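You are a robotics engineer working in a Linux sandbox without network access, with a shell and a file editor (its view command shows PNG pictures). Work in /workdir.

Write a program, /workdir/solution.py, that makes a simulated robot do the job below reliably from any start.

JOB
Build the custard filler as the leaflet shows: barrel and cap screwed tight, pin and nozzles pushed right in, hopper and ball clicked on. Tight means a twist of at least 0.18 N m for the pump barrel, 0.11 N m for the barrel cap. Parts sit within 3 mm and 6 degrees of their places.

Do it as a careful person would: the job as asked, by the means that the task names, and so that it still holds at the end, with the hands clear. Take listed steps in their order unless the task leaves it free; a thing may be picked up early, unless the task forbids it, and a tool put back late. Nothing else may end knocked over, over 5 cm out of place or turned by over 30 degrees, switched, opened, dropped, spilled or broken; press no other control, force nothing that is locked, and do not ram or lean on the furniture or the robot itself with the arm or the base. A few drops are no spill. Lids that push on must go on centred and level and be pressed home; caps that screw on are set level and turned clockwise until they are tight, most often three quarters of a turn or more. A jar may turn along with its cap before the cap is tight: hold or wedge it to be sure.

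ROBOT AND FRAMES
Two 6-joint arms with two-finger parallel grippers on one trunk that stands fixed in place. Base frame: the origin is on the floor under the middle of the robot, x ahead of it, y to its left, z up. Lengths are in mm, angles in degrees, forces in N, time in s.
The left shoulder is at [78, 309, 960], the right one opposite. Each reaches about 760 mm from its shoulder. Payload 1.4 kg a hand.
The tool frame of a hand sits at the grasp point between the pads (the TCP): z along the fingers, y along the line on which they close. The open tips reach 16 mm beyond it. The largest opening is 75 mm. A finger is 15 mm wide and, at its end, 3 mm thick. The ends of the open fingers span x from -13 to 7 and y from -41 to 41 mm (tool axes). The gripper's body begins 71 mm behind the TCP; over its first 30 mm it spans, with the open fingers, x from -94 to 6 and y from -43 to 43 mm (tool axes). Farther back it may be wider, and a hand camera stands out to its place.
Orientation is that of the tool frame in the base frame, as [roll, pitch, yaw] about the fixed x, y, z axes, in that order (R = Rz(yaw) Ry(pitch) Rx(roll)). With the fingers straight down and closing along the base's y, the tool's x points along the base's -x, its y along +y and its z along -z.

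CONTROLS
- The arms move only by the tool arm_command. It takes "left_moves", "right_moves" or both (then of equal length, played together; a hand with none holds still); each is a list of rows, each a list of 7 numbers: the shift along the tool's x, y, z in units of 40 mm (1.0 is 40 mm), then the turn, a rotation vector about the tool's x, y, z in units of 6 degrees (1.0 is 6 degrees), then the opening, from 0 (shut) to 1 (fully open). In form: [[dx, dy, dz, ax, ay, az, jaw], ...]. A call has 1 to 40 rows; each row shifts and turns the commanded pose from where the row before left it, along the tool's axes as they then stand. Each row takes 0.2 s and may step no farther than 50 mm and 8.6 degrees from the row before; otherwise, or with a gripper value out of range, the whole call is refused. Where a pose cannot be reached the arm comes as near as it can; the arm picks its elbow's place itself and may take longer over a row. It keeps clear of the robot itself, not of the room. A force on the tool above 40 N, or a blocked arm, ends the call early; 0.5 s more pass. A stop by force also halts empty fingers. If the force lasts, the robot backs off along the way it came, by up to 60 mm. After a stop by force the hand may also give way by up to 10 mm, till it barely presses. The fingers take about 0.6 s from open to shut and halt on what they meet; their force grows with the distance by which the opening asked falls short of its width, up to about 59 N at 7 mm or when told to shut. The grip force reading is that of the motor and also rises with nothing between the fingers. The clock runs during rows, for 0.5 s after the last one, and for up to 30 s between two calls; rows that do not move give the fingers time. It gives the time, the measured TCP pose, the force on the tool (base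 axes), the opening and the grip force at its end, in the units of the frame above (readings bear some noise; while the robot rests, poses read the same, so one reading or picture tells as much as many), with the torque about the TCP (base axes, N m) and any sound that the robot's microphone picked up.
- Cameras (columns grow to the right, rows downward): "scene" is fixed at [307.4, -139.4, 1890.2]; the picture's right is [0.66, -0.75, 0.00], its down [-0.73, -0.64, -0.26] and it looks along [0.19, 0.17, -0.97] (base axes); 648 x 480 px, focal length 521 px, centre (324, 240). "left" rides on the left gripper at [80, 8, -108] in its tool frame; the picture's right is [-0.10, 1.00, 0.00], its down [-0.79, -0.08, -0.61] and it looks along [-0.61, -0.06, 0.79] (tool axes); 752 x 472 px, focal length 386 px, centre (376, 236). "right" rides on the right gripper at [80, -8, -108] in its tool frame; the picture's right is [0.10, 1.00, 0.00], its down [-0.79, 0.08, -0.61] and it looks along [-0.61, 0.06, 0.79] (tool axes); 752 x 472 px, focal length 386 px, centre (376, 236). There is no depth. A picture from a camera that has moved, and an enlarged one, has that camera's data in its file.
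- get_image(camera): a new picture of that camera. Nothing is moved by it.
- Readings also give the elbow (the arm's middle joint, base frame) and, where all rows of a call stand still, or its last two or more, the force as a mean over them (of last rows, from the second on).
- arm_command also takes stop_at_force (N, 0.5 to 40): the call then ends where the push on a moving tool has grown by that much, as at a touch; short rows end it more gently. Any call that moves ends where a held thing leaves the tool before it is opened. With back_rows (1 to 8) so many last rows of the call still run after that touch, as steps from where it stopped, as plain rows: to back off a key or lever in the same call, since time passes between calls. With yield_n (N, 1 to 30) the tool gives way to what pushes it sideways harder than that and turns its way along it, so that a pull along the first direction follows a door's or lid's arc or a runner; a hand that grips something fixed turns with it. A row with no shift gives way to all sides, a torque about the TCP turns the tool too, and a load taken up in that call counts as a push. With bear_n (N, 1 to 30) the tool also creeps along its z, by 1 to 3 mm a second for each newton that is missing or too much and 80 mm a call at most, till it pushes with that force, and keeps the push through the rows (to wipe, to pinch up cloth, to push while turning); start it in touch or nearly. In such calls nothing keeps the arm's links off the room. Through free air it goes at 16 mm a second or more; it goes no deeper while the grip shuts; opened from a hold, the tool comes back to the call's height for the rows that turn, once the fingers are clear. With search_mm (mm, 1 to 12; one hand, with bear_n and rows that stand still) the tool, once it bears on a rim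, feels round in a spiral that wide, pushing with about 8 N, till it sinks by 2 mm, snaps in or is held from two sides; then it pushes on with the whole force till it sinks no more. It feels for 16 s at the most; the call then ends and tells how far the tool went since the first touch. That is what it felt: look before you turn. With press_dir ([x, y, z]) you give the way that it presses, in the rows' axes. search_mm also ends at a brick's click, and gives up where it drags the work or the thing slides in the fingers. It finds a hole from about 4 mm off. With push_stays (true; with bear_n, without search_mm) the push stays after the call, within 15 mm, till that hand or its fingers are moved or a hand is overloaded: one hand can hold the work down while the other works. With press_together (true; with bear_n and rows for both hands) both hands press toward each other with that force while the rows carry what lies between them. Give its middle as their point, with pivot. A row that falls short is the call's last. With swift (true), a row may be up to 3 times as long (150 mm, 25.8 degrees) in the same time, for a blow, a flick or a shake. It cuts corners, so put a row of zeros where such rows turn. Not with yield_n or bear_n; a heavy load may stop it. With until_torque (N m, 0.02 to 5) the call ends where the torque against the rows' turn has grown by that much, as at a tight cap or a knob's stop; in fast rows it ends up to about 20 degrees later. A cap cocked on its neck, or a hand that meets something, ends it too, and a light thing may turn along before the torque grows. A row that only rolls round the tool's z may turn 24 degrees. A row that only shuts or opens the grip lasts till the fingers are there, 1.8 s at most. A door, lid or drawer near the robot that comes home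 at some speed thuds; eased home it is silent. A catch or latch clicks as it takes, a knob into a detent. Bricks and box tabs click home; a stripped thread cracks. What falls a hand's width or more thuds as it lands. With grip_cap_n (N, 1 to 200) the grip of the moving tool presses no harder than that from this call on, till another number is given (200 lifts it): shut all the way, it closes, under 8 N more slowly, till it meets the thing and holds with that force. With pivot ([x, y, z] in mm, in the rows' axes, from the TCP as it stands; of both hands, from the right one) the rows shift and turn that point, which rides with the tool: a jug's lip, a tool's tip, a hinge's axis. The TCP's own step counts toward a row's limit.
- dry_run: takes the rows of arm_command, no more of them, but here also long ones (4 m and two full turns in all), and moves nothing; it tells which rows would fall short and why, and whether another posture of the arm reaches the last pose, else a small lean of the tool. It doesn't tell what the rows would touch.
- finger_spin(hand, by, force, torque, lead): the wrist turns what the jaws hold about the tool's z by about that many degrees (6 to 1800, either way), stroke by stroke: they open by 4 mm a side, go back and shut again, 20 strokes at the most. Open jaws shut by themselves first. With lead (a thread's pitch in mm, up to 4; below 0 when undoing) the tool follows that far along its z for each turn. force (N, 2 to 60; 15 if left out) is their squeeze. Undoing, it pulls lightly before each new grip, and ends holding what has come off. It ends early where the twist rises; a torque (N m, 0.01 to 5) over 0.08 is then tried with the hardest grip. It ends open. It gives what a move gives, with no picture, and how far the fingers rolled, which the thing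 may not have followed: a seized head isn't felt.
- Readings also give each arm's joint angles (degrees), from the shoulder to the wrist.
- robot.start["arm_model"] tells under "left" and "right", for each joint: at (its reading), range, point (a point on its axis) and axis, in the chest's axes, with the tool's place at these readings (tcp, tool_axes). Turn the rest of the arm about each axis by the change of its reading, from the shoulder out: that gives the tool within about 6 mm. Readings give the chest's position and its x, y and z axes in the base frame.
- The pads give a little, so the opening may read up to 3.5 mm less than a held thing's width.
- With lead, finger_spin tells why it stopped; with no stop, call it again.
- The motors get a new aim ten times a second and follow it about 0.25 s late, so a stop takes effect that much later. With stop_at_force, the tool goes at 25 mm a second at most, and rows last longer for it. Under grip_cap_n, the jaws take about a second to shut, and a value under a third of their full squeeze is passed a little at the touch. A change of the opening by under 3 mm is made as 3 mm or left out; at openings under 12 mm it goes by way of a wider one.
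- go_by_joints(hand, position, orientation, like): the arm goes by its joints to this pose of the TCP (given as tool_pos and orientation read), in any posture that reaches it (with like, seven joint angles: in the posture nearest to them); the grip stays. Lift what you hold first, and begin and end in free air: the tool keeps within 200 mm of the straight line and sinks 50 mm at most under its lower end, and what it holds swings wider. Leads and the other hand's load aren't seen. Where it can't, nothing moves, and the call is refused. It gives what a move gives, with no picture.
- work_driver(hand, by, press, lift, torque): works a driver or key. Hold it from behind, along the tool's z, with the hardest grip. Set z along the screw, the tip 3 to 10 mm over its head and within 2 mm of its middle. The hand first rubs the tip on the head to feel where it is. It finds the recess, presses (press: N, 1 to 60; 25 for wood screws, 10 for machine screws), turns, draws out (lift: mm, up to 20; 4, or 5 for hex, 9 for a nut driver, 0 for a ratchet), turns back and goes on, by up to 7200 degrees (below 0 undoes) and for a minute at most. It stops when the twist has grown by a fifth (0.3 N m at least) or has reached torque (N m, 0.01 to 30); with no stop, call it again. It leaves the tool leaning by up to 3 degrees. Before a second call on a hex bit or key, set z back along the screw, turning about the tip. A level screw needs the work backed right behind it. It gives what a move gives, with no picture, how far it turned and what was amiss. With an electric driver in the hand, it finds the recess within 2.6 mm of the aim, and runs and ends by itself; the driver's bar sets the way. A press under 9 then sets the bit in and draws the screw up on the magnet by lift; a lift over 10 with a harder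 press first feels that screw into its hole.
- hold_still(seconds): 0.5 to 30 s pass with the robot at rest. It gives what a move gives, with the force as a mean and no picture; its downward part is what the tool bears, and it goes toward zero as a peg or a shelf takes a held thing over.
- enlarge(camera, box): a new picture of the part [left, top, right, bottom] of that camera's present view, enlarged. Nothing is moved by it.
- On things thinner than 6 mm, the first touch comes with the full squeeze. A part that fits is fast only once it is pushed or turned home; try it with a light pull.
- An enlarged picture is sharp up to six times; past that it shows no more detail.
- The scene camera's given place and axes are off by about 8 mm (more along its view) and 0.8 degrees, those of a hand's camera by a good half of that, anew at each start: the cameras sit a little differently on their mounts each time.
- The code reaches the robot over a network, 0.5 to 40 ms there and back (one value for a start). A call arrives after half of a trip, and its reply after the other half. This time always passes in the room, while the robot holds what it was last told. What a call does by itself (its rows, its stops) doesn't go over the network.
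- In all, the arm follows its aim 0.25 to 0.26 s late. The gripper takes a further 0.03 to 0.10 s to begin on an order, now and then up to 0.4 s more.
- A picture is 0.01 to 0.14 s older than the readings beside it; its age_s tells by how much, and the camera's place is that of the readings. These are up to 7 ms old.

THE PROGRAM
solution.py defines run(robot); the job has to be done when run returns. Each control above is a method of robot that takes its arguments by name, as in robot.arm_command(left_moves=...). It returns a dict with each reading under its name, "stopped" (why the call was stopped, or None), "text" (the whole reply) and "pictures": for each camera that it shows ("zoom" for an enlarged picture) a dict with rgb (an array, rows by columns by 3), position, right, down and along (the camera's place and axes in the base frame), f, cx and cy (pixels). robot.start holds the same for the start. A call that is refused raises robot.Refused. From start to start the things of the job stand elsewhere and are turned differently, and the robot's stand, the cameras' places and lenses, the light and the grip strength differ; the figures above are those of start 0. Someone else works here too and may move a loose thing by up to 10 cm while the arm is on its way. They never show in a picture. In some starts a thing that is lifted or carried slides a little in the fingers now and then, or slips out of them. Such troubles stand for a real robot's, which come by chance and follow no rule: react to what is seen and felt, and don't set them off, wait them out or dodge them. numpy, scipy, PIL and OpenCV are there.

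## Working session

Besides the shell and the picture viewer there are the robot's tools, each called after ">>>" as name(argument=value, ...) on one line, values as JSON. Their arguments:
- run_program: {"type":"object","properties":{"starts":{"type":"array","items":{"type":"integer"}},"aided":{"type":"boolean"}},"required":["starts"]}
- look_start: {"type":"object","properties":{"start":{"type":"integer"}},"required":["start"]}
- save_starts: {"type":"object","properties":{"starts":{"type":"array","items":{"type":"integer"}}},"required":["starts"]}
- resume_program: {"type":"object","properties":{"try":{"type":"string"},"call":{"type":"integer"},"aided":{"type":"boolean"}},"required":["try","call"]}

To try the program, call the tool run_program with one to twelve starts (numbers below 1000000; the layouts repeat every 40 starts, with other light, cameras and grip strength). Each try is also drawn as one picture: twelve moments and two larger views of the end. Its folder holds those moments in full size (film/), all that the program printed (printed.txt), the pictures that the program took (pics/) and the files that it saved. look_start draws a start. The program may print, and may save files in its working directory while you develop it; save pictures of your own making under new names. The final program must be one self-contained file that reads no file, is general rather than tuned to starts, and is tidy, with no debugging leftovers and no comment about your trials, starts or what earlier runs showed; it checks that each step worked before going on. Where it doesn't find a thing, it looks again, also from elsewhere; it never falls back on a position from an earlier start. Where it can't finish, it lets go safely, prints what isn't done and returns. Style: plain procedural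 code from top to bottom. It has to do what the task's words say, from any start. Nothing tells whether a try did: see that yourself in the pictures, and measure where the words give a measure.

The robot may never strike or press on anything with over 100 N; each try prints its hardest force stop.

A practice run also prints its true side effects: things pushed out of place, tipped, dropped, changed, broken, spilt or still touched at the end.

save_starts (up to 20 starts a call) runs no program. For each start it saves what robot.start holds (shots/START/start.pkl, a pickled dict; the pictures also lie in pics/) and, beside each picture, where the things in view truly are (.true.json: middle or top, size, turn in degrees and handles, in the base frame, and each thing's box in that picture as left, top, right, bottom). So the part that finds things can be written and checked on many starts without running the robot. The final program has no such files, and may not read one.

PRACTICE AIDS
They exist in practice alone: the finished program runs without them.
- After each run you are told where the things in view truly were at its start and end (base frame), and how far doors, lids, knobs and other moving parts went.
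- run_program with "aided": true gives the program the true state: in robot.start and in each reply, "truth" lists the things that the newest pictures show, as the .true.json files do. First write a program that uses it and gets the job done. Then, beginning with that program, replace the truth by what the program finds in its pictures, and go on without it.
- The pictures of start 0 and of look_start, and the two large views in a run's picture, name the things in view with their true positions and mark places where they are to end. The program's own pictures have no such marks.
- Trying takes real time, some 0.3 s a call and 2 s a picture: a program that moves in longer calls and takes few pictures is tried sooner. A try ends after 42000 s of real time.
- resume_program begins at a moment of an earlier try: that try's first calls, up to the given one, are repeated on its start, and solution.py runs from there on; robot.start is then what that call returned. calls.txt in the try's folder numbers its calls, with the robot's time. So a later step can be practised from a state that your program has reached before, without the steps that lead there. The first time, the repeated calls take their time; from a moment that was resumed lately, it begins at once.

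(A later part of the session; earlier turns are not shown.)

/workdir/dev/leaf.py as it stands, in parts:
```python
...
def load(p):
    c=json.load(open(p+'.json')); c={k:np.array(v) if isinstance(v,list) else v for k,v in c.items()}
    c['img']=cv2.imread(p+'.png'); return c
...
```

View /workdir/view/leaf.png

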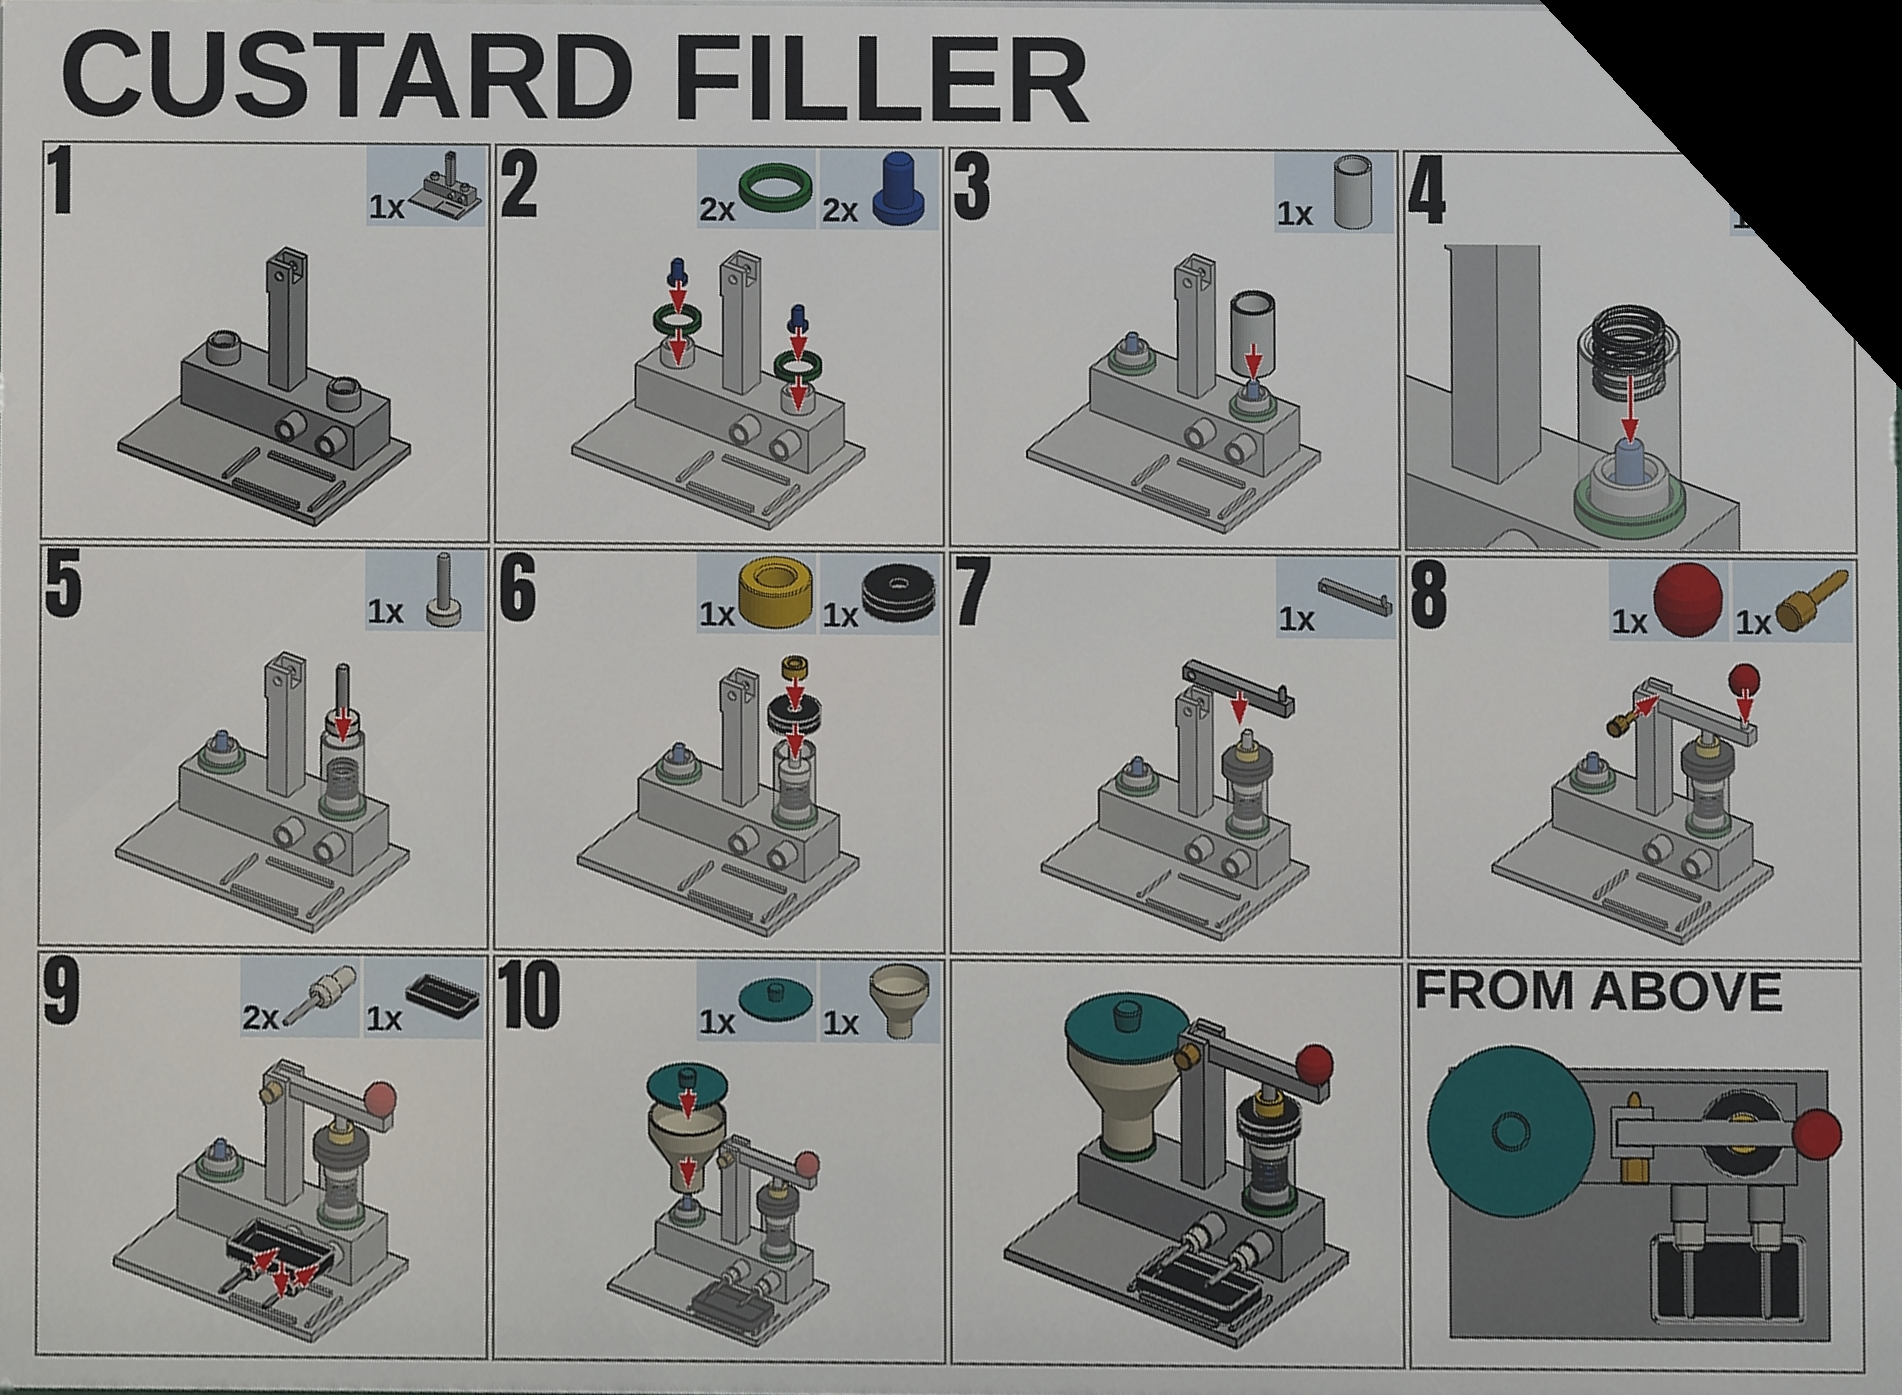

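```bash
cd /workdir; cat > dev/m1.py <<'EOF'
import numpy as np, cv2, json, pickle
ims=[]
for s in range(20):
    st=pickle.load(open(f'shots/{s}/start.pkl','rb'))
    im=st['pictures']['scene']['rgb'][...,::-1].copy()
    cv2.putText(im,str(s),(5,25),0,0.9,(0,255,255),2)
    ims.append(im)
    t=json.load(open(f'shots/{s}/pics/000_scene.true.json'))['things']
    b=[x for x in t if x['name']=='filler body'][0]
    a=np.radians(b['yaw']); R=np.array([[np.cos(a),np.sin(a)],[-np.sin(a),np.cos(a)]])
    p=st['pictures']['scene']
    print(s,b['centre'],b['yaw'],b['size'],b['foot_top_z'],p['position'],p['f'],st['chest position'],st['left_tool_pos'],st['right_tool_pos'])
    print('    ',[(x['name'],*np.round(R@(np.array(x['centre'][:2])-b['centre'][:2])).astype(int).tolist(),x['yaw']-b['yaw']) for x in t if x is not b])
for k in range(2):
    g=np.vstack([np.hstack(ims[k*9+r*3:k*9+r*3+3]) for r in range(3)])
    cv2.imwrite(f'view/m{k}.png',g)
EOF
python3 dev/m1.py
```

```text
0 [510.0, 40.0, 855.0] -91.0 [245.0, 170.0, 206.0] [752.0, 958.0] [ 307.4 -139.4 1890.2] 520.9 [-0.1, 0.1, 959.9] [283.5, 435.5, 998.2] [280.0, -181.8, 1000.5]
     [('valve cone', -247, -86, 0.0), ('seal ring', -407, -88, 0.0), ('valve cone', -187, -86, 0.0), ('seal ring', -322, -88, 0.0), ('return spring', 192, 51, 0.0), ('piston', -218, 3, 0.0), ('dose collar', 262, 53, 0.0), ('pump handle', 372, 139, 0.0), ('pivot pin', 348, -44, 0.0), ('drip catcher', 222, 137, 0.0), ('filling nozzle', 203, -48, 0.0), ('filling nozzle', 273, -47, 0.0), ('hopper top', -238, 114, 0.0), ('pump barrel', -398, 2, 0.0), ('barrel cap', -308, 3, 0.0)]
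1 [514.0, 32.0, 855.0] -91.0 [245.0, 170.0, 206.0] [752.0, 958.0] [ 193.2  231.8 1888. ] 566.4 [0.0, -0.1, 959.9] [283.1, 431.3, 997.3] [326.7, -220.8, 1000.7]
     [('valve cone', -248, -85, 0.0), ('seal ring', -408, -86, 0.0), ('valve cone', -188, -85, 0.0), ('seal ring', -323, -86, 0.0), ('return spring', 192, 50, 0.0), ('piston', -217, 4, 0.0), ('dose collar', 262, 51, 0.0), ('pump handle', 373, 136, 0.0), ('pivot pin', 348, -47, 0.0), ('drip catcher', 223, 135, 0.0), ('filling nozzle', 203, -49, 0.0), ('filling nozzle', 273, -49, 0.0), ('hopper top', -237, 114, 0.0), ('pump barrel', -397, 4, 0.0), ('barrel cap', -307, 5, 0.0)]
2 [512.0, 38.0, 855.0] -92.0 [245.0, 170.0, 206.0] [752.0, 958.0] [ 332.6 -233.4 1899.5] 517.1 [-0.0, -0.1, 960.1] [283.4, 434.5, 997.6] [239.4, -489.3, 1028.2]
     [('valve cone', -247, -86, 0.0), ('seal ring', -407, -85, 0.0), ('valve cone', -187, -86, 0.0), ('seal ring', -322, -85, 0.0), ('return spring', 192, 50, 0.0), ('piston', -217, 4, 0.0), ('dose collar', 262, 50, 0.0), ('pump handle', 373, 135, 0.0), ('pivot pin', 348, -47, 0.0), ('drip catcher', 222, 135, 0.0), ('filling nozzle', 203, -50, 0.0), ('filling nozzle', 273, -50, 0.0), ('hopper top', -238, 115, 0.0), ('pump barrel', -397, 4, 0.0), ('barrel cap', -307, 4, 0.0)]
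3 [507.0, 38.0, 855.0] -91.0 [245.0, 170.0, 206.0] [752.0, 958.0] [ 235.7   39.  1893.4] 602.1 [-0.1, -0.2, 960.0] [282.1, 432.8, 997.5] [327.9, -219.5, 1000.3]
     [('valve cone', -248, -82, 0.0), ('seal ring', -408, -81, 0.0), ('valve cone', -188, -83, 0.0), ('seal ring', -323, -83, 0.0), ('return spring', 193, 48, 0.0), ('piston', -217, 7, 0.0), ('dose collar', 263, 49, 0.0), ('pump handle', 375, 133, 0.0), ('pivot pin', 348, -50, 0.0), ('drip catcher', 224, 134, 0.0), ('filling nozzle', 203, -51, 0.0), ('filling nozzle', 273, -52, 0.0), ('hopper top', -236, 117, 0.0), ('pump barrel', -397, 8, 0.0), ('barrel cap', -307, 8, 0.0)]
4 [392.0, -331.0, 855.0] -137.0 [245.0, 170.0, 206.0] [752.0, 958.0] [ 287.   510.3 1668.1] 649.6 [-0.0, -0.0, 960.2] [305.9, 302.9, 1000.1] [163.1, -542.7, 999.5]
     [('valve cone', -247, -87, 0.0), ('seal ring', -407, -88, 0.0), ('valve cone', -187, -86, 0.0), ('seal ring', -322, -87, 0.0), ('return spring', 192, 52, 0.0), ('piston', -217, 3, 0.0), ('dose collar', 262, 52, 0.0), ('pump handle', 372, 138, 0.0), ('pivot pin', 348, -44, 0.0), ('drip catcher', 222, 137, 0.0), ('filling nozzle', 203, -48, 0.0), ('filling nozzle', 273, -47, 0.0), ('hopper top', -237, 113, 0.0), ('pump barrel', -397, 2, 0.0), ('barrel cap', -307, 3, 0.0)]
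5 [513.0, 43.0, 855.0] -92.0 [245.0, 170.0, 206.0] [752.0, 958.0] [ 246.3  124.5 1906.5] 520.9 [-0.0, 0.1, 960.1] [283.3, 439.3, 998.5] [327.0, -220.1, 1000.7]
     [('valve cone', -247, -87, 0.0), ('seal ring', -407, -88, 0.0), ('valve cone', -187, -87, 0.0), ('seal ring', -322, -87, 0.0), ('return spring', 192, 52, 0.0), ('piston', -217, 3, 0.0), ('dose collar', 262, 52, 0.0), ('pump handle', 372, 138, 0.0), ('pivot pin', 348, -44, 0.0), ('drip catcher', 221, 137, 0.0), ('filling nozzle', 203, -48, 0.0), ('filling nozzle', 273, -48, 0.0), ('hopper top', -238, 114, 0.0), ('pump barrel', -397, 2, 0.0), ('barrel cap', -307, 2, 0.0)]
6 [493.0, 42.0, 855.0] -89.0 [245.0, 170.0, 206.0] [752.0, 958.0] [ 202.5  178.  1882.2] 571.6 [0.2, -0.1, 959.9] [284.1, 434.2, 998.1] [241.5, -489.2, 1021.9]
     [('valve cone', -247, -84, 0.0), ('seal ring', -408, -83, 0.0), ('valve cone', -187, -84, 0.0), ('seal ring', -323, -83, 0.0), ('return spring', 193, 50, 0.0), ('piston', -218, 7, 0.0), ('dose collar', 263, 48, 0.0), ('pump handle', 373, 134, 0.0), ('pivot pin', 347, -49, 0.0), ('drip catcher', 223, 134, 0.0), ('filling nozzle', 202, -51, 0.0), ('filling nozzle', 272, -51, 0.0), ('hopper top', -237, 116, 0.0), ('pump barrel', -398, 8, 0.0), ('barrel cap', -308, 7, 0.0)]
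7 [512.0, -61.0, 855.0] -90.0 [245.0, 170.0, 206.0] [752.0, 958.0] [ 288.7 -346.6 1880.4] 500.7 [0.0, 0.0, 960.1] [303.7, 394.7, 997.7] [299.3, -257.9, 1000.4]
     [('valve cone', -247, -87, 0.0), ('seal ring', -407, -88, 0.0), ('valve cone', -187, -87, 0.0), ('seal ring', -322, -88, 0.0), ('return spring', 192, 51, 0.0), ('piston', -217, 3, 0.0), ('dose collar', 262, 51, 0.0), ('pump handle', 372, 137, 0.0), ('pivot pin', 348, -45, 0.0), ('drip catcher', 222, 136, 0.0), ('filling nozzle', 203, -49, 0.0), ('filling nozzle', 273, -49, 0.0), ('hopper top', -238, 113, 0.0), ('pump barrel', -397, 2, 0.0), ('barrel cap', -307, 2, 0.0)]
8 [510.0, 33.0, 855.0] -90.0 [245.0, 170.0, 206.0] [752.0, 958.0] [ 248.5  159.9 1887.2] 554.6 [-0.0, -0.1, 960.1] [281.4, 430.5, 997.2] [325.8, -223.3, 1000.5]
     [('valve cone', -247, -85, 0.0), ('seal ring', -407, -85, 0.0), ('valve cone', -187, -85, 0.0), ('seal ring', -322, -85, 0.0), ('return spring', 193, 50, 0.0), ('piston', -217, 5, 0.0), ('dose collar', 263, 50, 0.0), ('pump handle', 374, 135, 0.0), ('pivot pin', 348, -47, 0.0), ('drip catcher', 223, 135, 0.0), ('filling nozzle', 203, -50, 0.0), ('filling nozzle', 273, -50, 0.0), ('hopper top', -237, 115, 0.0), ('pump barrel', -397, 5, 0.0), ('barrel cap', -307, 5, 0.0)]
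9 [500.0, 34.0, 855.0] -89.0 [245.0, 170.0, 206.0] [752.0, 958.0] [ 234.8 -307.9 1859.9] 550.8 [0.0, -0.2, 960.0] [281.3, 431.4, 998.2] [238.8, -490.2, 999.0]
     [('valve cone', -248, -86, 0.0), ('seal ring', -408, -87, 0.0), ('valve cone', -188, -86, 0.0), ('seal ring', -323, -86, 0.0), ('return spring', 192, 52, 0.0), ('piston', -218, 4, 0.0), ('dose collar', 262, 51, 0.0), ('pump handle', 371, 138, 0.0), ('pivot pin', 347, -45, 0.0), ('drip catcher', 221, 136, 0.0), ('filling nozzle', 202, -49, 0.0), ('filling nozzle', 272, -49, 0.0), ('hopper top', -238, 114, 0.0), ('pump barrel', -398, 3, 0.0), ('barrel cap', -308, 3, 0.0)]
10 [461.0, -15.0, 855.0] -91.0 [245.0, 170.0, 206.0] [752.0, 958.0] [ 196.5 -341.2 1856.6] 523.9 [0.1, -0.1, 959.8] [296.9, 407.5, 999.3] [326.2, -221.0, 1000.2]
     [('valve cone', -248, -85, 0.0), ('seal ring', -408, -85, 0.0), ('valve cone', -188, -85, 0.0), ('seal ring', -323, -86, 0.0), ('return spring', 192, 50, 0.0), ('piston', -218, 5, 0.0), ('dose collar', 262, 51, 0.0), ('pump handle', 373, 136, 0.0), ('pivot pin', 347, -47, 0.0), ('drip catcher', 222, 135, 0.0), ('filling nozzle', 202, -49, 0.0), ('filling nozzle', 272, -50, 0.0), ('hopper top', -238, 115, 0.0), ('pump barrel', -398, 4, 0.0), ('barrel cap', -308, 5, 0.0)]
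11 [514.0, 33.0, 855.0] -89.0 [245.0, 170.0, 206.0] [752.0, 958.0] [ 261.2 -109.  1896.3] 546.8 [0.2, 0.1, 960.2] [283.0, 432.5, 994.5] [238.6, -489.8, 1002.3]
     [('valve cone', -248, -85, 0.0), ('seal ring', -408, -85, 0.0), ('valve cone', -188, -85, 0.0), ('seal ring', -323, -85, 0.0), ('return spring', 192, 50, 0.0), ('piston', -218, 5, 0.0), ('dose collar', 262, 49, 0.0), ('pump handle', 372, 135, 0.0), ('pivot pin', 347, -47, 0.0), ('drip catcher', 222, 135, 0.0), ('filling nozzle', 202, -51, 0.0), ('filling nozzle', 272, -50, 0.0), ('hopper top', -238, 115, 0.0), ('pump barrel', -398, 5, 0.0), ('barrel cap', -308, 4, 0.0)]
12 [464.0, -17.0, 855.0] -91.0 [245.0, 170.0, 206.0] [752.0, 958.0] [  98.8  168.  1830.1] 594.2 [0.0, -0.0, 960.0] [295.5, 406.3, 996.9] [310.1, -243.8, 1000.1]
     [('valve cone', -248, -86, 0.0), ('seal ring', -408, -87, 0.0), ('valve cone', -188, -86, 0.0), ('seal ring', -323, -87, 0.0), ('return spring', 192, 51, 0.0), ('piston', -218, 4, 0.0), ('dose collar', 262, 52, 0.0), ('pump handle', 372, 138, 0.0), ('pivot pin', 348, -45, 0.0), ('drip catcher', 222, 137, 0.0), ('filling nozzle', 203, -48, 0.0), ('filling nozzle', 273, -48, 0.0), ('hopper top', -239, 114, 0.0), ('pump barrel', -398, 3, 0.0), ('barrel cap', -308, 4, 0.0)]
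13 [504.0, 45.0, 855.0] -89.0 [245.0, 170.0, 206.0] [752.0, 958.0] [ 210.6  265.9 1848.2] 536.2 [0.1, 0.0, 959.8] [280.4, 436.4, 999.1] [280.7, -180.5, 1000.2]
     [('valve cone', -248, -83, 0.0), ('seal ring', -408, -82, 0.0), ('valve cone', -188, -84, 0.0), ('seal ring', -323, -82, 0.0), ('return spring', 193, 49, 0.0), ('piston', -217, 7, 0.0), ('dose collar', 263, 48, 0.0), ('pump handle', 374, 132, 0.0), ('pivot pin', 347, -49, 0.0), ('drip catcher', 223, 134, 0.0), ('filling nozzle', 202, -52, 0.0), ('filling nozzle', 272, -52, 0.0), ('hopper top', -237, 117, 0.0), ('pump barrel', -397, 8, 0.0), ('barrel cap', -307, 7, 0.0)]
14 [514.0, -51.0, 855.0] -89.0 [245.0, 170.0, 206.0] [752.0, 958.0] [ 417.6 -861.9 1556.1] 582.6 [-0.1, -0.1, 959.9] [299.7, 397.3, 1000.2] [323.0, -224.7, 1000.4]
     [('valve cone', -247, -87, 0.0), ('seal ring', -407, -88, 0.0), ('valve cone', -187, -87, 0.0), ('seal ring', -322, -87, 0.0), ('return spring', 193, 52, 0.0), ('piston', -217, 4, 0.0), ('dose collar', 263, 51, 0.0), ('pump handle', 372, 138, 0.0), ('pivot pin', 348, -45, 0.0), ('drip catcher', 222, 136, 0.0), ('filling nozzle', 203, -49, 0.0), ('filling nozzle', 273, -48, 0.0), ('hopper top', -238, 113, 0.0), ('pump barrel', -397, 2, 0.0), ('barrel cap', -307, 2, 0.0)]
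15 [496.0, 28.0, 855.0] -91.0 [245.0, 170.0, 206.0] [752.0, 958.0] [ 201.3   66.8 1894.4] 568.2 [0.2, 0.0, 960.0] [287.1, 430.2, 998.0] [321.0, -229.1, 1000.6]
     [('valve cone', -248, -86, 0.0), ('seal ring', -408, -88, 0.0), ('valve cone', -188, -86, 0.0), ('seal ring', -323, -87, 0.0), ('return spring', 192, 51, 0.0), ('piston', -218, 3, 0.0), ('dose collar', 262, 52, 0.0), ('pump handle', 372, 138, 0.0), ('pivot pin', 348, -45, 0.0), ('drip catcher', 222, 137, 0.0), ('filling nozzle', 203, -48, 0.0), ('filling nozzle', 273, -48, 0.0), ('hopper top', -239, 114, 0.0), ('pump barrel', -398, 2, 0.0), ('barrel cap', -308, 3, 0.0)]
16 [510.0, 34.0, 855.0] -91.0 [245.0, 170.0, 206.0] [752.0, 958.0] [ 251.2 -267.5 1872.2] 548.8 [-0.0, -0.0, 960.2] [283.4, 432.3, 1000.1] [236.0, -489.4, 1000.7]
     [('valve cone', -247, -86, 0.0), ('seal ring', -407, -87, 0.0), ('valve cone', -187, -86, 0.0), ('seal ring', -322, -87, 0.0), ('return spring', 192, 50, 0.0), ('piston', -217, 3, 0.0), ('dose collar', 262, 51, 0.0), ('pump handle', 373, 137, 0.0), ('pivot pin', 348, -46, 0.0), ('drip catcher', 222, 136, 0.0), ('filling nozzle', 203, -49, 0.0), ('filling nozzle', 273, -49, 0.0), ('hopper top', -238, 113, 0.0), ('pump barrel', -397, 2, 0.0), ('barrel cap', -307, 3, 0.0)]
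17 [376.0, -328.0, 855.0] -135.0 [245.0, 170.0, 206.0] [752.0, 958.0] [ 452.   435.6 1730.2] 565.7 [0.1, -0.1, 960.0] [305.4, 300.9, 999.9] [159.1, -545.8, 1000.0]
     [('valve cone', -247, -86, 0.0), ('seal ring', -407, -86, 0.0), ('valve cone', -187, -86, 0.0), ('seal ring', -322, -86, 0.0), ('return spring', 192, 49, 0.0), ('piston', -217, 4, 0.0), ('dose collar', 262, 50, 0.0), ('pump handle', 373, 135, 0.0), ('pivot pin', 348, -47, 0.0), ('drip catcher', 222, 136, 0.0), ('filling nozzle', 203, -50, 0.0), ('filling nozzle', 273, -49, 0.0), ('hopper top', -238, 114, 0.0), ('pump barrel', -397, 3, 0.0), ('barrel cap', -308, 4, 0.0)]
18 [504.0, 34.0, 855.0] -89.0 [245.0, 170.0, 206.0] [752.0, 958.0] [  75.2  -14.  1841.3] 575.0 [-0.0, -0.1, 960.0] [283.3, 431.3, 999.1] [239.9, -489.4, 999.5]
     [('valve cone', -249, -85, 0.0), ('seal ring', -409, -84, 0.0), ('valve cone', -189, -85, 0.0), ('seal ring', -324, -84, 0.0), ('return spring', 193, 49, 0.0), ('piston', -218, 6, 0.0), ('dose collar', 263, 48, 0.0), ('pump handle', 373, 134, 0.0), ('pivot pin', 347, -48, 0.0), ('drip catcher', 222, 134, 0.0), ('filling nozzle', 202, -51, 0.0), ('filling nozzle', 272, -51, 0.0), ('hopper top', -237, 115, 0.0), ('pump barrel', -398, 6, 0.0), ('barrel cap', -308, 5, 0.0)]
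19 [459.0, 80.0, 855.0] -89.0 [245.0, 170.0, 206.0] [752.0, 958.0] [ -22.8 -782.8 1880.9] 659.4 [-0.3, 0.1, 960.1] [273.6, 449.5, 1021.4] [287.6, -167.4, 1000.2]
     [('valve cone', -248, -86, 0.0), ('seal ring', -408, -86, 0.0), ('valve cone', -188, -86, 0.0), ('seal ring', -323, -85, 0.0), ('return spring', 193, 51, 0.0), ('piston', -217, 5, 0.0), ('dose collar', 263, 50, 0.0), ('pump handle', 372, 137, 0.0), ('pivot pin', 348, -46, 0.0), ('drip catcher', 222, 136, 0.0), ('filling nozzle', 203, -50, 0.0), ('filling nozzle', 273, -49, 0.0), ('hopper top', -238, 114, 0.0), ('pump barrel', -397, 4, 0.0), ('barrel cap', -307, 4, 0.0)]
```

View /workdir/view/m0.png

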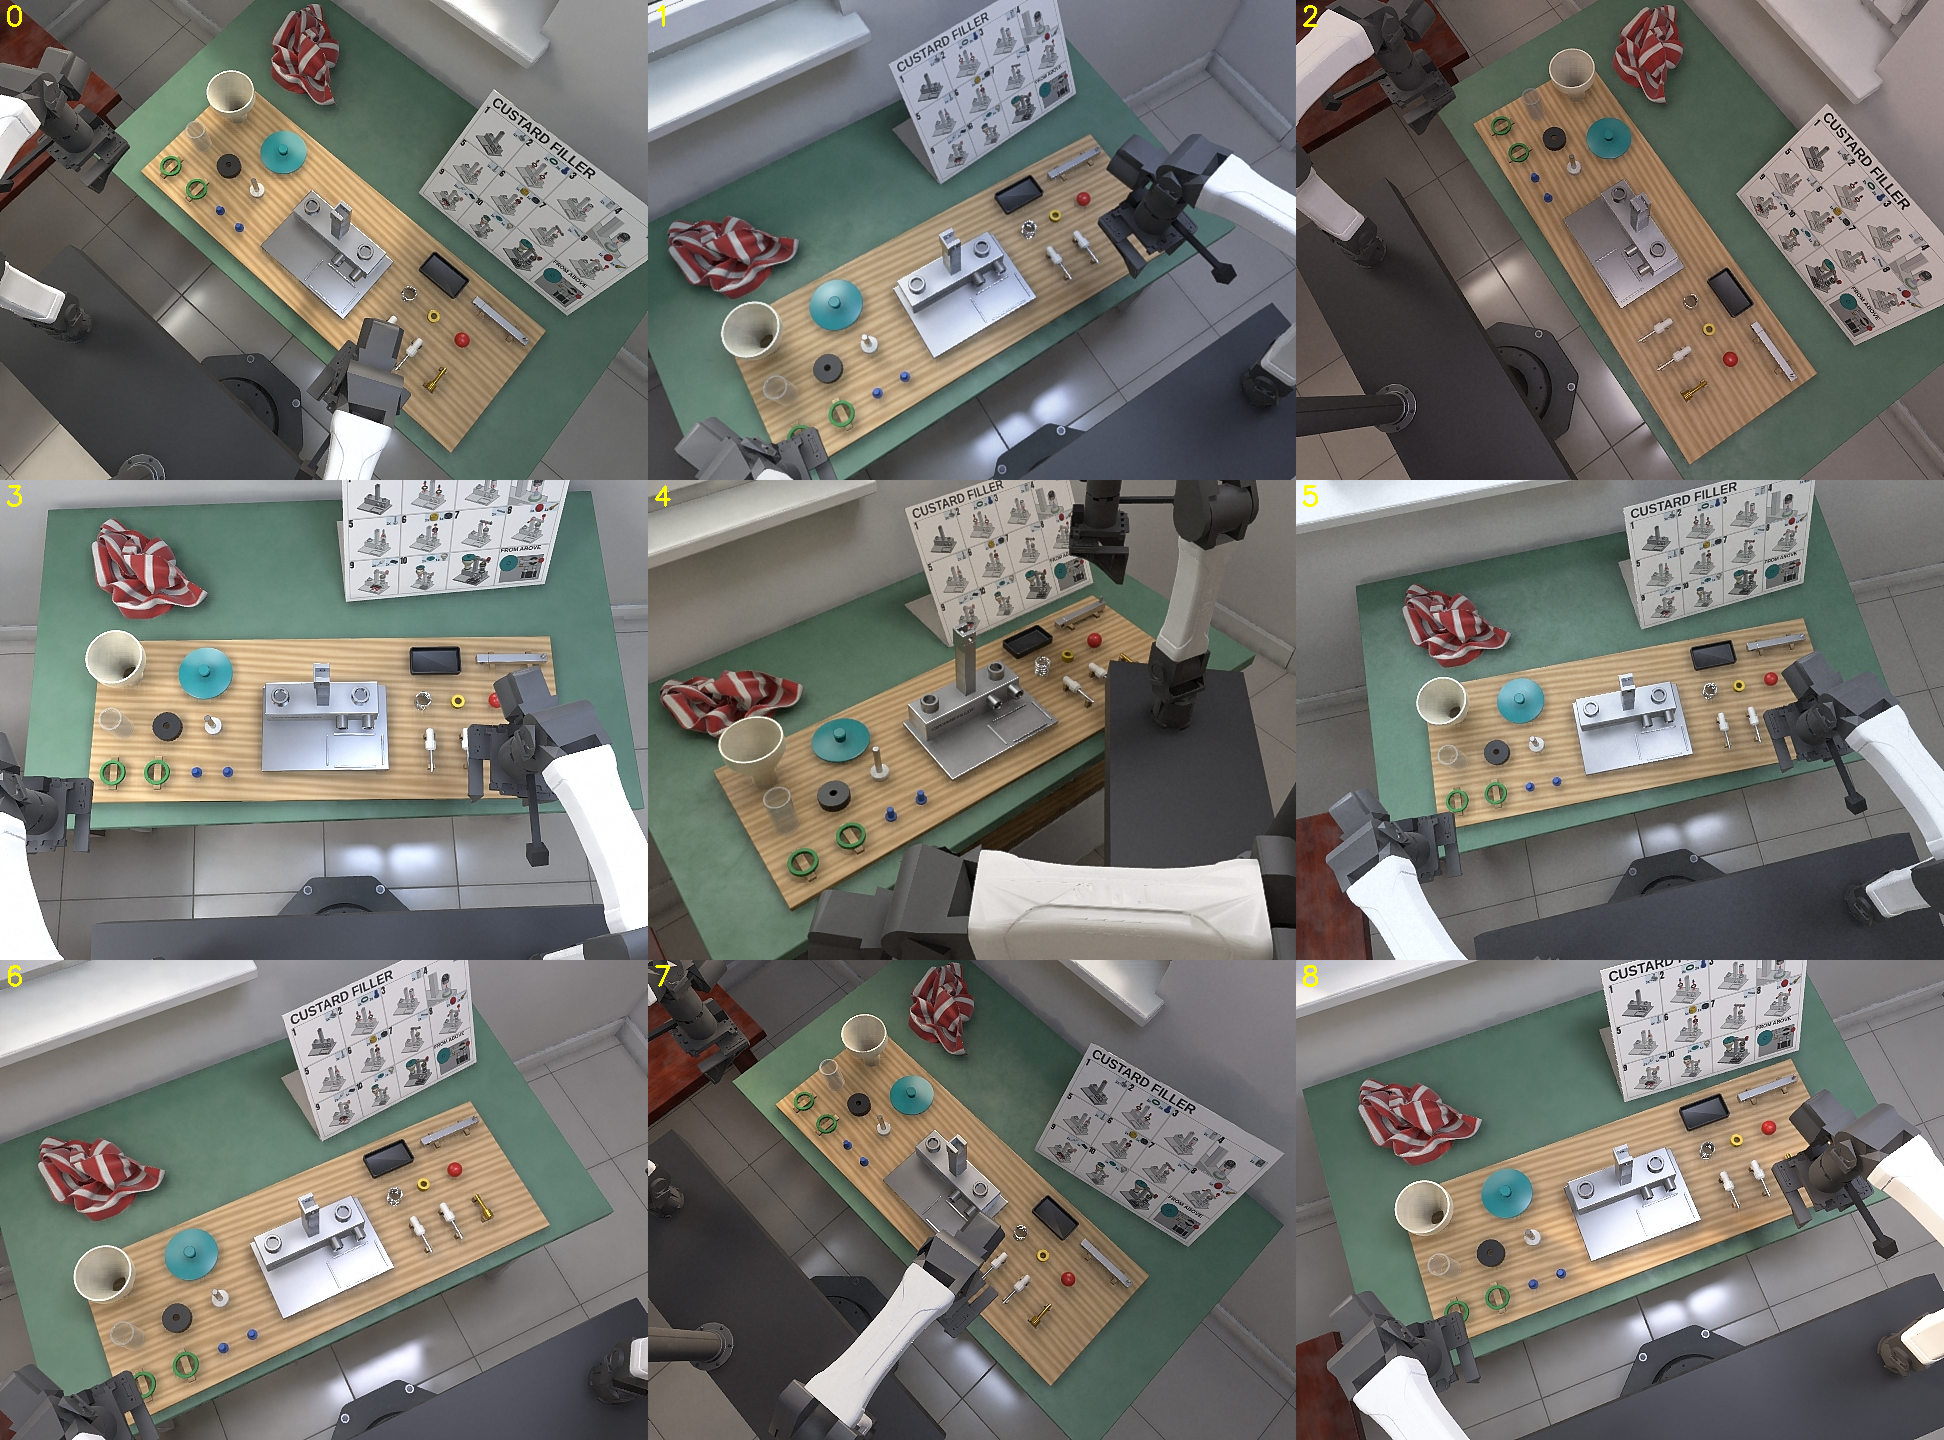

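```bash
cd /workdir; cat > dev/kin0.py <<'EOF'
import numpy as np, pickle
from scipy.spatial.transform import Rotation as Ro
for s in (0,4,19):
  st=pickle.load(open(f'shots/{s}/start.pkl','rb'))
  for h in ('left','right'):
    m=st['arm_model'][h]; P=np.array(m['point']); A=np.array(m['axis']); q=np.array(m['at']); T=np.array(m['tcp']); R=np.array(m['tool_axes']).T
    # bring to q=(0,0,0,90,0,90,0)
    q0=np.array([0,0,0,90,0,90,0.])
    for j in (0,1,3,4,5,6):
        Q=Ro.from_rotvec(A[j]/np.linalg.norm(A[j])*np.radians(q0[j]-q[j])).as_matrix()
        P[j+1:]=(P[j+1:]-P[j])@Q.T+P[j]; A[j+1:]=A[j+1:]@Q.T; T=Q@(T-P[j])+P[j]; R=Q@R
    np.set_printoptions(precision=3,suppress=True,linewidth=200)
    print(s,h,P.round(1).tolist(),A.round(3).tolist(),T,R.round(3).tolist())
    for c in (h,):
        p=st['pictures'][c]; Rt=Ro.from_euler('xyz',st[h+'_orientation'],degrees=True).as_matrix()
        print('   cam',Rt.T@(p['position']-st[h+'_tool_pos']),Rt.T@p['right'],Rt.T@p['down'],Rt.T@p['along'],p['f'])
EOF
python3 dev/kin0.py
```

```text
0 left [[60.0, 300.0, -40.9], [80.0, 300.0, 0.0], [80.0, 300.0, 0.0], [80.0, 300.0, 264.0], [325.1, 300.0, 324.0], [399.0, 300.0, 363.4], [434.4, 299.9, 324.0]] [[0.0, 0.0, -1.0], [0.0, 1.0, 0.0], [0.0, 0.0, 0.0], [0.0, 1.0, -0.0], [0.0, 1.0, -0.0], [-0.0, 0.0, 1.0], [-1.0, 0.0, -0.0]] [565.369 299.896 279.882] [[0.0, 0.0, 1.0], [-0.0, 1.0, -0.0], [-1.0, -0.0, 0.0]]
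   cam [  80.099    8.876 -107.854] [-0.097  0.995  0.   ] [-0.789 -0.077 -0.61 ] [-0.607 -0.059  0.792] 386.2
0 right [[60.0, -300.0, -40.9], [80.0, -300.0, 0.0], [80.0, -300.0, 0.0], [80.0, -300.0, 264.0], [324.9, -300.0, 324.0], [399.0, -300.1, 363.6], [434.2, -300.0, 324.0]] [[0.0, 0.0, 1.0], [0.0, 1.0, 0.0], [0.0, 0.0, 0.0], [0.0, 1.0, 0.0], [0.0, 1.0, -0.0], [-0.0, 0.0, -1.0], [1.0, -0.0, -0.0]] [ 565.255 -300.06   280.068] [[-0.0, 0.0, 1.0], [0.0, 1.0, -0.0], [-1.0, 0.0, -0.0]]
   cam [  78.911   -7.355 -108.306] [ 0.098  0.995 -0.002] [-0.788  0.076 -0.611] [-0.608  0.061  0.792] 386.2
4 left [[60.0, 300.0, -40.9], [80.0, 300.0, 0.0], [80.0, 300.0, 0.0], [80.0, 299.9, 264.0], [325.0, 300.0, 324.0], [399.0, 300.0, 363.5], [434.3, 300.0, 323.9]] [[0.0, 0.0, -1.0], [0.0, 1.0, 0.0], [0.0, 0.0, 0.0], [0.0, 1.0, -0.0], [0.0, 1.0, -0.0], [0.0, -0.0, 1.0], [-1.0, 0.0, 0.0]] [565.286 300.008 279.95 ] [[0.0, -0.0, 1.0], [0.0, 1.0, -0.0], [-1.0, 0.0, -0.0]]
   cam [  79.146    7.264 -107.818] [-0.098  0.995  0.001] [-0.786 -0.077 -0.613] [-0.61  -0.061  0.79 ] 386.2
4 right [[60.0, -300.0, -40.9], [80.0, -300.0, 0.0], [80.0, -300.0, 0.0], [80.0, -300.0, 264.0], [325.0, -299.9, 324.0], [398.9, -300.0, 363.5], [434.3, -299.9, 324.0]] [[0.0, 0.0, 1.0], [-0.0, 1.0, 0.0], [0.0, 0.0, 0.0], [-0.0, 1.0, 0.0], [-0.0, 1.0, 0.0], [0.0, 0.0, -1.0], [1.0, 0.0, 0.0]] [ 565.262 -299.916  280.057] [[0.0, -0.0, 1.0], [-0.0, 1.0, 0.0], [-1.0, 0.0, 0.0]]
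   cam [  80.333   -8.208 -108.222] [0.096 0.995 0.002] [-0.786  0.077 -0.613] [-0.61   0.057  0.79 ] 386.2
19 left [[60.0, 300.0, -40.9], [80.0, 300.0, 0.0], [80.0, 300.0, 0.0], [80.0, 300.0, 264.0], [325.0, 300.0, 324.1], [399.1, 300.0, 363.5], [434.3, 300.0, 324.0]] [[0.0, 0.0, -1.0], [-0.0, 1.0, 0.0], [0.0, 0.0, 0.0], [-0.0, 1.0, 0.0], [-0.0, 1.0, 0.0], [-0.0, -0.0, 1.0], [-1.0, -0.0, -0.0]] [565.37  300.016 279.992] [[0.0, -0.0, 1.0], [0.0, 1.0, 0.0], [-1.0, 0.0, 0.0]]
   cam [  80.431    7.245 -107.926] [-0.097  0.995 -0.001] [-0.787 -0.077 -0.612] [-0.609 -0.059  0.791] 386.2
19 right [[60.0, -300.0, -40.9], [80.0, -300.0, 0.0], [80.0, -300.0, 0.0], [80.0, -300.0, 264.0], [325.0, -299.9, 324.0], [399.0, -300.0, 363.5], [434.3, -299.9, 324.0]] [[0.0, 0.0, 1.0], [-0.0, 1.0, 0.0], [0.0, 0.0, 0.0], [-0.0, 1.0, 0.0], [-0.0, 1.0, 0.0], [0.0, 0.0, -1.0], [1.0, 0.0, 0.0]] [ 565.256 -299.917  280.023] [[0.0, -0.0, 1.0], [-0.0, 1.0, 0.0], [-1.0, -0.0, 0.0]]
   cam [  80.334   -7.436 -108.229] [ 0.098  0.995 -0.001] [-0.787  0.077 -0.612] [-0.609  0.061  0.79 ] 386.2
```

```bash
cd /workdir; cat > dev/base.py <<'EOF'
import numpy as np, cv2, pickle, time
from scipy.spatial.transform import Rotation as Ro
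SIDE={'left':1,'right':-1}
def rot(v): return Ro.from_rotvec(v).as_matrix()
def rotz(a): return rot([0,0,np.radians(a)])
def roty(a): return rot([0,np.radians(a),0])
def rotx(a): return rot([np.radians(a),0,0])
def vec(R): return Ro.from_matrix(R).as_rotvec()
def pose(R,p):
    T=np.eye(4); T[:3,:3]=R; T[:3,3]=p; return T
def inv(T): return pose(T[:3,:3].T,-T[:3,:3].T@T[:3,3])
def ap(T,P): return np.asarray(P,float)@T[:3,:3].T+T[:3,3]
DOWN=np.diag([-1.,1,-1])
def aim(az,tilt,roll=0): return rotz(az)@roty(-tilt)@DOWN@rotz(roll)
LO=np.array([-148,-88,2,-88,2,-118.]); HI=np.array([173,118,175,88,178,118.])
FORE=np.hypot(245,60); BEND=np.degrees(np.arctan2(60,245))
def ik(hand,T):
    s=SIDE[hand]; R=T[:3,:3]
    w=T[:3,3]-166.3*R[:,2]-44*R[:,0]-[60,300*s,960]
    a=np.arctan2(w[1],w[0]); r=np.array([np.cos(a),np.sin(a),0]); l=np.array([-r[1],r[0],0])
    z=R[:,2]; th=np.arctan2(z@r,z[2])%(2*np.pi); yaw=np.arcsin(np.clip(z@l,-1,1))
    u=w@r-20-74*np.sin(th); v=w[2]-74*np.cos(th); D=np.hypot(u,v)
    c=(D*D-264**2-FORE**2)/(2*264*FORE)
    if abs(c)>1: return None
    e=np.arccos(c); q2=np.arctan2(u,v)-np.arctan2(FORE*np.sin(e),264+FORE*np.cos(e))
    n=-np.cos(th)*r+np.sin(th)*np.array([0,0,1.])
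    roll=np.arctan2(n@R[:,1],-n@R[:,0])
    q2,e,th,yaw,a,roll=np.degrees([q2,e,th,yaw,a,roll])
    return np.array([-s*a,q2,e+BEND,th-q2-e-BEND,90+s*yaw,-s*roll])
def tool(r,h): return pose(Ro.from_euler('xyz',r[h+'_orientation'],degrees=True).as_matrix(),r[h+'_tool_pos'])
def campose(p): return pose(np.array([p['right'],p['down'],p['along']]).T,p['position'])
def rows_to(A,B,jaw,step=35,turn=6):
    n=max(1,int(np.ceil(max(np.linalg.norm(B[:3,3]-A[:3,3])/step,np.degrees(np.linalg.norm(vec(A[:3,:3].T@B[:3,:3])))/turn))))
    w=vec(A[:3,:3].T@B[:3,:3])/n; d=(B[:3,3]-A[:3,3])/n; R=A[:3,:3]; rows=[]
    for i in range(n):
        rows.append([*(R.T@d/40).tolist(),*(np.degrees(w)/6).tolist(),jaw]); R=R@rot(w)
    return rows
class Rec:
    def __init__(s,robot): s.r=robot; s.log=[]; s.start=robot.start; s.Refused=robot.Refused; s.last=robot.start
    def __getattr__(s,name):
        def f(**k):
            t=time.time(); r=getattr(s.r,name)(**k)
            q={a:b for a,b in r.items() if a!='pictures'}
            q['pictures']={c:{a:b for a,b in p.items() if a!='rgb'} for c,p in r.get('pictures',{}).items()}
            s.log.append((name,k,q,time.time()-t))
            if 'left_tool_pos' in r: s.last=r
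            return r
        return f
    def save(s): pickle.dump(s.log,open('log.pkl','wb'))
if __name__=='__main__':
    for s in (0,4,19):
        st=pickle.load(open(f'shots/{s}/start.pkl','rb'))
        for h in SIDE: print(ik(h,tool(st,h)).round(1),st[h+'_joint angles'])
EOF
python3 dev/base.py
cat > solution.py <<'EOF'
import sys, os
sys.path.insert(0,'/workdir/dev')
from base import *
np.set_printoptions(precision=2,suppress=True,linewidth=200)
def run(robot):
    print(os.getcwd())
    R=Rec(robot)
    h='right'
    C=tool(R.last,h)
    def show(tag):
        T=tool(R.last,h); print(tag,'t',R.last['time'],'err',T[:3,3]-C[:3,3],np.degrees(vec(T[:3,:3]@C[:3,:3].T)),'F',R.last[h+'_force'],R.last[h+'_ft_torque'],R.last['stopped'],list(R.last['pictures']),round(R.log[-1][3],2),R.last[h+'_joint angles'],ik(h,T))
    def go(B,**k):
        nonlocal C
        R.arm_command(**{h+'_moves':rows_to(C,B,1.0)},**k); C=B.copy(); show('go')
    go(C); print(R.last['text'])
    go(pose(aim(30,35),[480,-60,1000]))
    for i in range(3): go(C)
    for d in ([1,0,0],[0,1,0],[0,0,1]):
        for sg in (1,-1):
            print(d,sg)
            for i in range(5): go(pose(C[:3,:3],C[:3,3]+np.array(d)*sg*1.5))
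    r=R.get_image(camera='right'); print(r.keys(),R.log[-1][3])
    r=R.get_image(camera='left')
    r=R.get_image(camera='scene')
    r=R.enlarge(camera='right',box=[200,100,576,336]); print(r.keys(),R.log[-1][3])
    print(R.dry_run(right_moves=[[0,0,5,0,0,0,1]])['text'])
    R.save()
EOF
```

```text
[-26.5   5.6  94.5  79.3  90.7 -26.3] [-26.5, 5.7, 0.0, 94.5, 79.3, 90.7, -26.3]
[23.9  3.6 96.3 79.9 89.6 23.9] [23.8, 3.5, 0.0, 96.3, 79.9, 89.5, 23.8]
[-0.3  3.8 96.1 79.9 90.5 -0.5] [-0.3, 3.8, 0.0, 96.1, 79.9, 90.5, -0.4]
[-58.9   2.2  97.8  79.5  89.8 -58.8] [-58.9, 2.1, 0.0, 97.9, 79.4, 89.8, -58.8]
[-30.    5.5  89.3  84.4  90.4 -29.7] [-30.0, 5.5, 0.0, 89.3, 84.5, 90.4, -29.7]
[25.8  6.6 93.1 80.2 89.5 25.5] [25.8, 6.5, 0.0, 93.1, 80.2, 89.5, 25.5]
```

>>> run_program(starts=[0])

```text
start 0: the program ran to its end; ended at 27 s after 40 calls; force stops 0; side effects: none; picture: runs/003_start0/film.png
truly, at the start (base frame, mm): filler body middle [510.0, 40.0, 855.0], turned -91.0 degrees; valve cone middle [428.0, 288.0, 764.0], turned -91.0 degrees; seal ring middle [429.0, 448.0, 763.0], turned -91.0 degrees; valve cone middle [427.0, 228.0, 764.0], turned -91.0 degrees; seal ring middle [428.0, 363.0, 763.0], turned -91.0 degrees; return spring middle [558.0, -153.0, 767.0], turned -91.0 degrees; piston middle [517.0, 258.0, 788.0], turned -91.0 degrees; dose collar middle [558.0, -223.0, 759.0], turned -91.0 degrees; pump handle middle [642.0, -334.0, 776.0], turned -91.0 degrees; pivot pin middle [460.0, -307.0, 772.0], turned -91.0 degrees; drip catcher middle [643.0, -184.0, 761.0], turned -91.0 degrees; filling nozzle middle [458.0, -162.0, 772.0], turned -91.0 degrees; filling nozzle middle [458.0, -232.0, 772.0], turned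 -91.0 degrees; hopper top middle [628.0, 276.0, 767.0], turned -91.0 degrees; pump barrel middle [519.0, 438.0, 789.0], turned -91.0 degrees; barrel cap middle [518.0, 348.0, 761.0], turned -91.0 degrees
truly, at the end (base frame, mm): filler body middle [510.0, 40.0, 855.0], turned -91.0 degrees; valve cone middle [428.0, 288.0, 764.0], turned -91.0 degrees; seal ring middle [429.0, 448.0, 763.0], turned -91.0 degrees; valve cone middle [427.0, 228.0, 764.0], turned -91.0 degrees; seal ring middle [428.0, 363.0, 763.0], turned -91.0 degrees; return spring middle [558.0, -153.0, 767.0], turned -91.0 degrees; piston middle [517.0, 258.0, 788.0], turned -91.0 degrees; dose collar middle [558.0, -223.0, 759.0], turned -91.0 degrees; pump handle middle [642.0, -334.0, 776.0], turned -91.0 degrees; pivot pin middle [460.0, -307.0, 772.0], turned -91.0 degrees; drip catcher middle [643.0, -184.0, 761.0], turned -91.0 degrees; filling nozzle middle [458.0, -162.0, 772.0], turned -91.0 degrees; filling nozzle middle [458.0, -232.0, 772.0], turned -91.0 degrees; hopper top middle [628.0, 276.0, 767.0], turned -91.0 degrees; pump barrel middle [519.0, 438.0, 789.0], turned -91.0 degrees; barrel cap middle [518.0, 348.0, 761.0], turned -91.0 degrees
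51 [29.9, 25.6, 0.0, 73.2, 46.6, 89.9, -0.2] [29.93 25.68 73.1  46.61 89.85 -0.22]
go t 19.2 err [ 1.3  0.7 -2.9] [-0.15  0.26  0.1 ] F [2.2, 1.4, 0.3] [0.02, 0.0, 0.03] None [] 0.5 [29.9, 25.6, 0.0, 73.2, 46.6, 89.9, -0.2] [29.87 25.59 73.26 46.45 89.87 -0.19]
go t 19.9 err [ 0.7  1.  -4.7] [-0.35  0.61  0.1 ] F [2.0, 2.0, 1.5] [0.01, 0.0, -0.02] None [] 0.44 [29.8, 25.6, 0.0, 73.5, 46.6, 89.8, -0.2] [29.77 25.68 73.38 46.64 89.81 -0.28]
[0, 0, 1] 1
go t 20.6 err [ 0.6  1.2 -6.3] [-0.35  0.61  0.1 ] F [2.3, 1.0, -0.4] [-0.01, -0.01, 0.02] None [] 0.43 [29.8, 25.6, 0.0, 73.5, 46.6, 89.9, -0.2] [29.8  25.68 73.41 46.62 89.83 -0.25]
go t 21.4 err [ 0.4  0.7 -7.9] [-0.4   0.69 -0.  ] F [-0.1, 0.1, -0.7] [-0.01, 0.02, -0.01] None [] 0.61 [29.8, 25.6, 0.0, 73.5, 46.7, 89.8, -0.2] [29.77 25.67 73.4  46.73 89.87 -0.19]
go t 22.1 err [-0.4  0.6 -9.3] [-0.45  0.78  0.1 ] F [-0.4, 0.6, -1.2] [0.03, -0.02, -0.05] None [] 0.46 [29.8, 25.6, 0.0, 73.5, 46.8, 89.9, -0.2] [29.79 25.59 73.46 46.86 89.83 -0.25]
go t 22.8 err [ 0.3  1.7 -6.1] [-0.25  0.43  0.1 ] F [2.8, 1.4, 0.8] [0.03, -0.01, 0.02] None [] 0.48 [29.9, 25.6, 0.0, 72.6, 47.4, 89.9, -0.2] [29.87 25.58 72.56 47.37 89.87 -0.19]
go t 23.6 err [ 0.3  0.7 -6.7] [-0.3   0.52  0.1 ] F [-2.2, -1.1, -3.1] [0.04, -0.06, 0.0] None [] 0.49 [29.8, 25.6, 0.0, 72.3, 47.7, 89.9, -0.2] [29.76 25.58 72.31 47.71 89.81 -0.28]
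[0, 0, 1] -1
go t 24.3 err [ 0.4  0.7 -5. ] [-0.3   0.52  0.1 ] F [0.4, 0.6, 0.1] [0.03, 0.05, -0.02] None [] 0.49 [29.8, 25.6, 0.0, 72.3, 47.7, 89.8, -0.2] [29.75 25.6  72.23 47.77 89.8  -0.29]
go t 25.0 err [ 0.3  0.7 -3.4] [-0.25  0.43  0.1 ] F [3.5, 1.8, 1.2] [0.05, 0.01, 0.0] None [] 0.48 [29.8, 25.6, 0.0, 72.3, 47.7, 89.9, -0.2] [29.76 25.48 72.42 47.6  89.81 -0.28]
go t 25.8 err [-0.2  0.4 -4.8] [-0.4   0.69  0.1 ] F [2.3, 1.7, 1.1] [0.0, 0.02, -0.03] None [] 0.49 [29.8, 25.6, 0.0, 72.8, 47.4, 89.9, -0.2] [29.76 25.57 72.84 47.39 89.81 -0.28]
go t 26.5 err [ 0.2  0.8 -3.2] [-0.3   0.52  0.1 ] F [2.5, 1.6, 0.8] [-0.02, 0.04, 0.01] None [] 0.69 [29.8, 25.6, 0.0, 72.9, 47.2, 89.9, -0.2] [29.78 25.51 72.99 47.11 89.82 -0.27]
go t 27.2 err [-0.1  0.3 -4.5] [-0.4   0.69 -0.  ] F [1.8, 2.2, 0.2] [-0.01, 0.02, -0.06] None [] 0.54 [29.7, 25.5, 0.0, 73.5, 46.7, 89.8, -0.2] [29.75 25.52 73.53 46.75 89.86 -0.2 ]
dict_keys(['stopped', 'text', 'taken', 'pictures']) 1.1368811130523682
dict_keys(['stopped', 'text', '2.00 times; it has an f, cx and cy of its own', 'pictures']) 0.6432828903198242
every row is in reach
```

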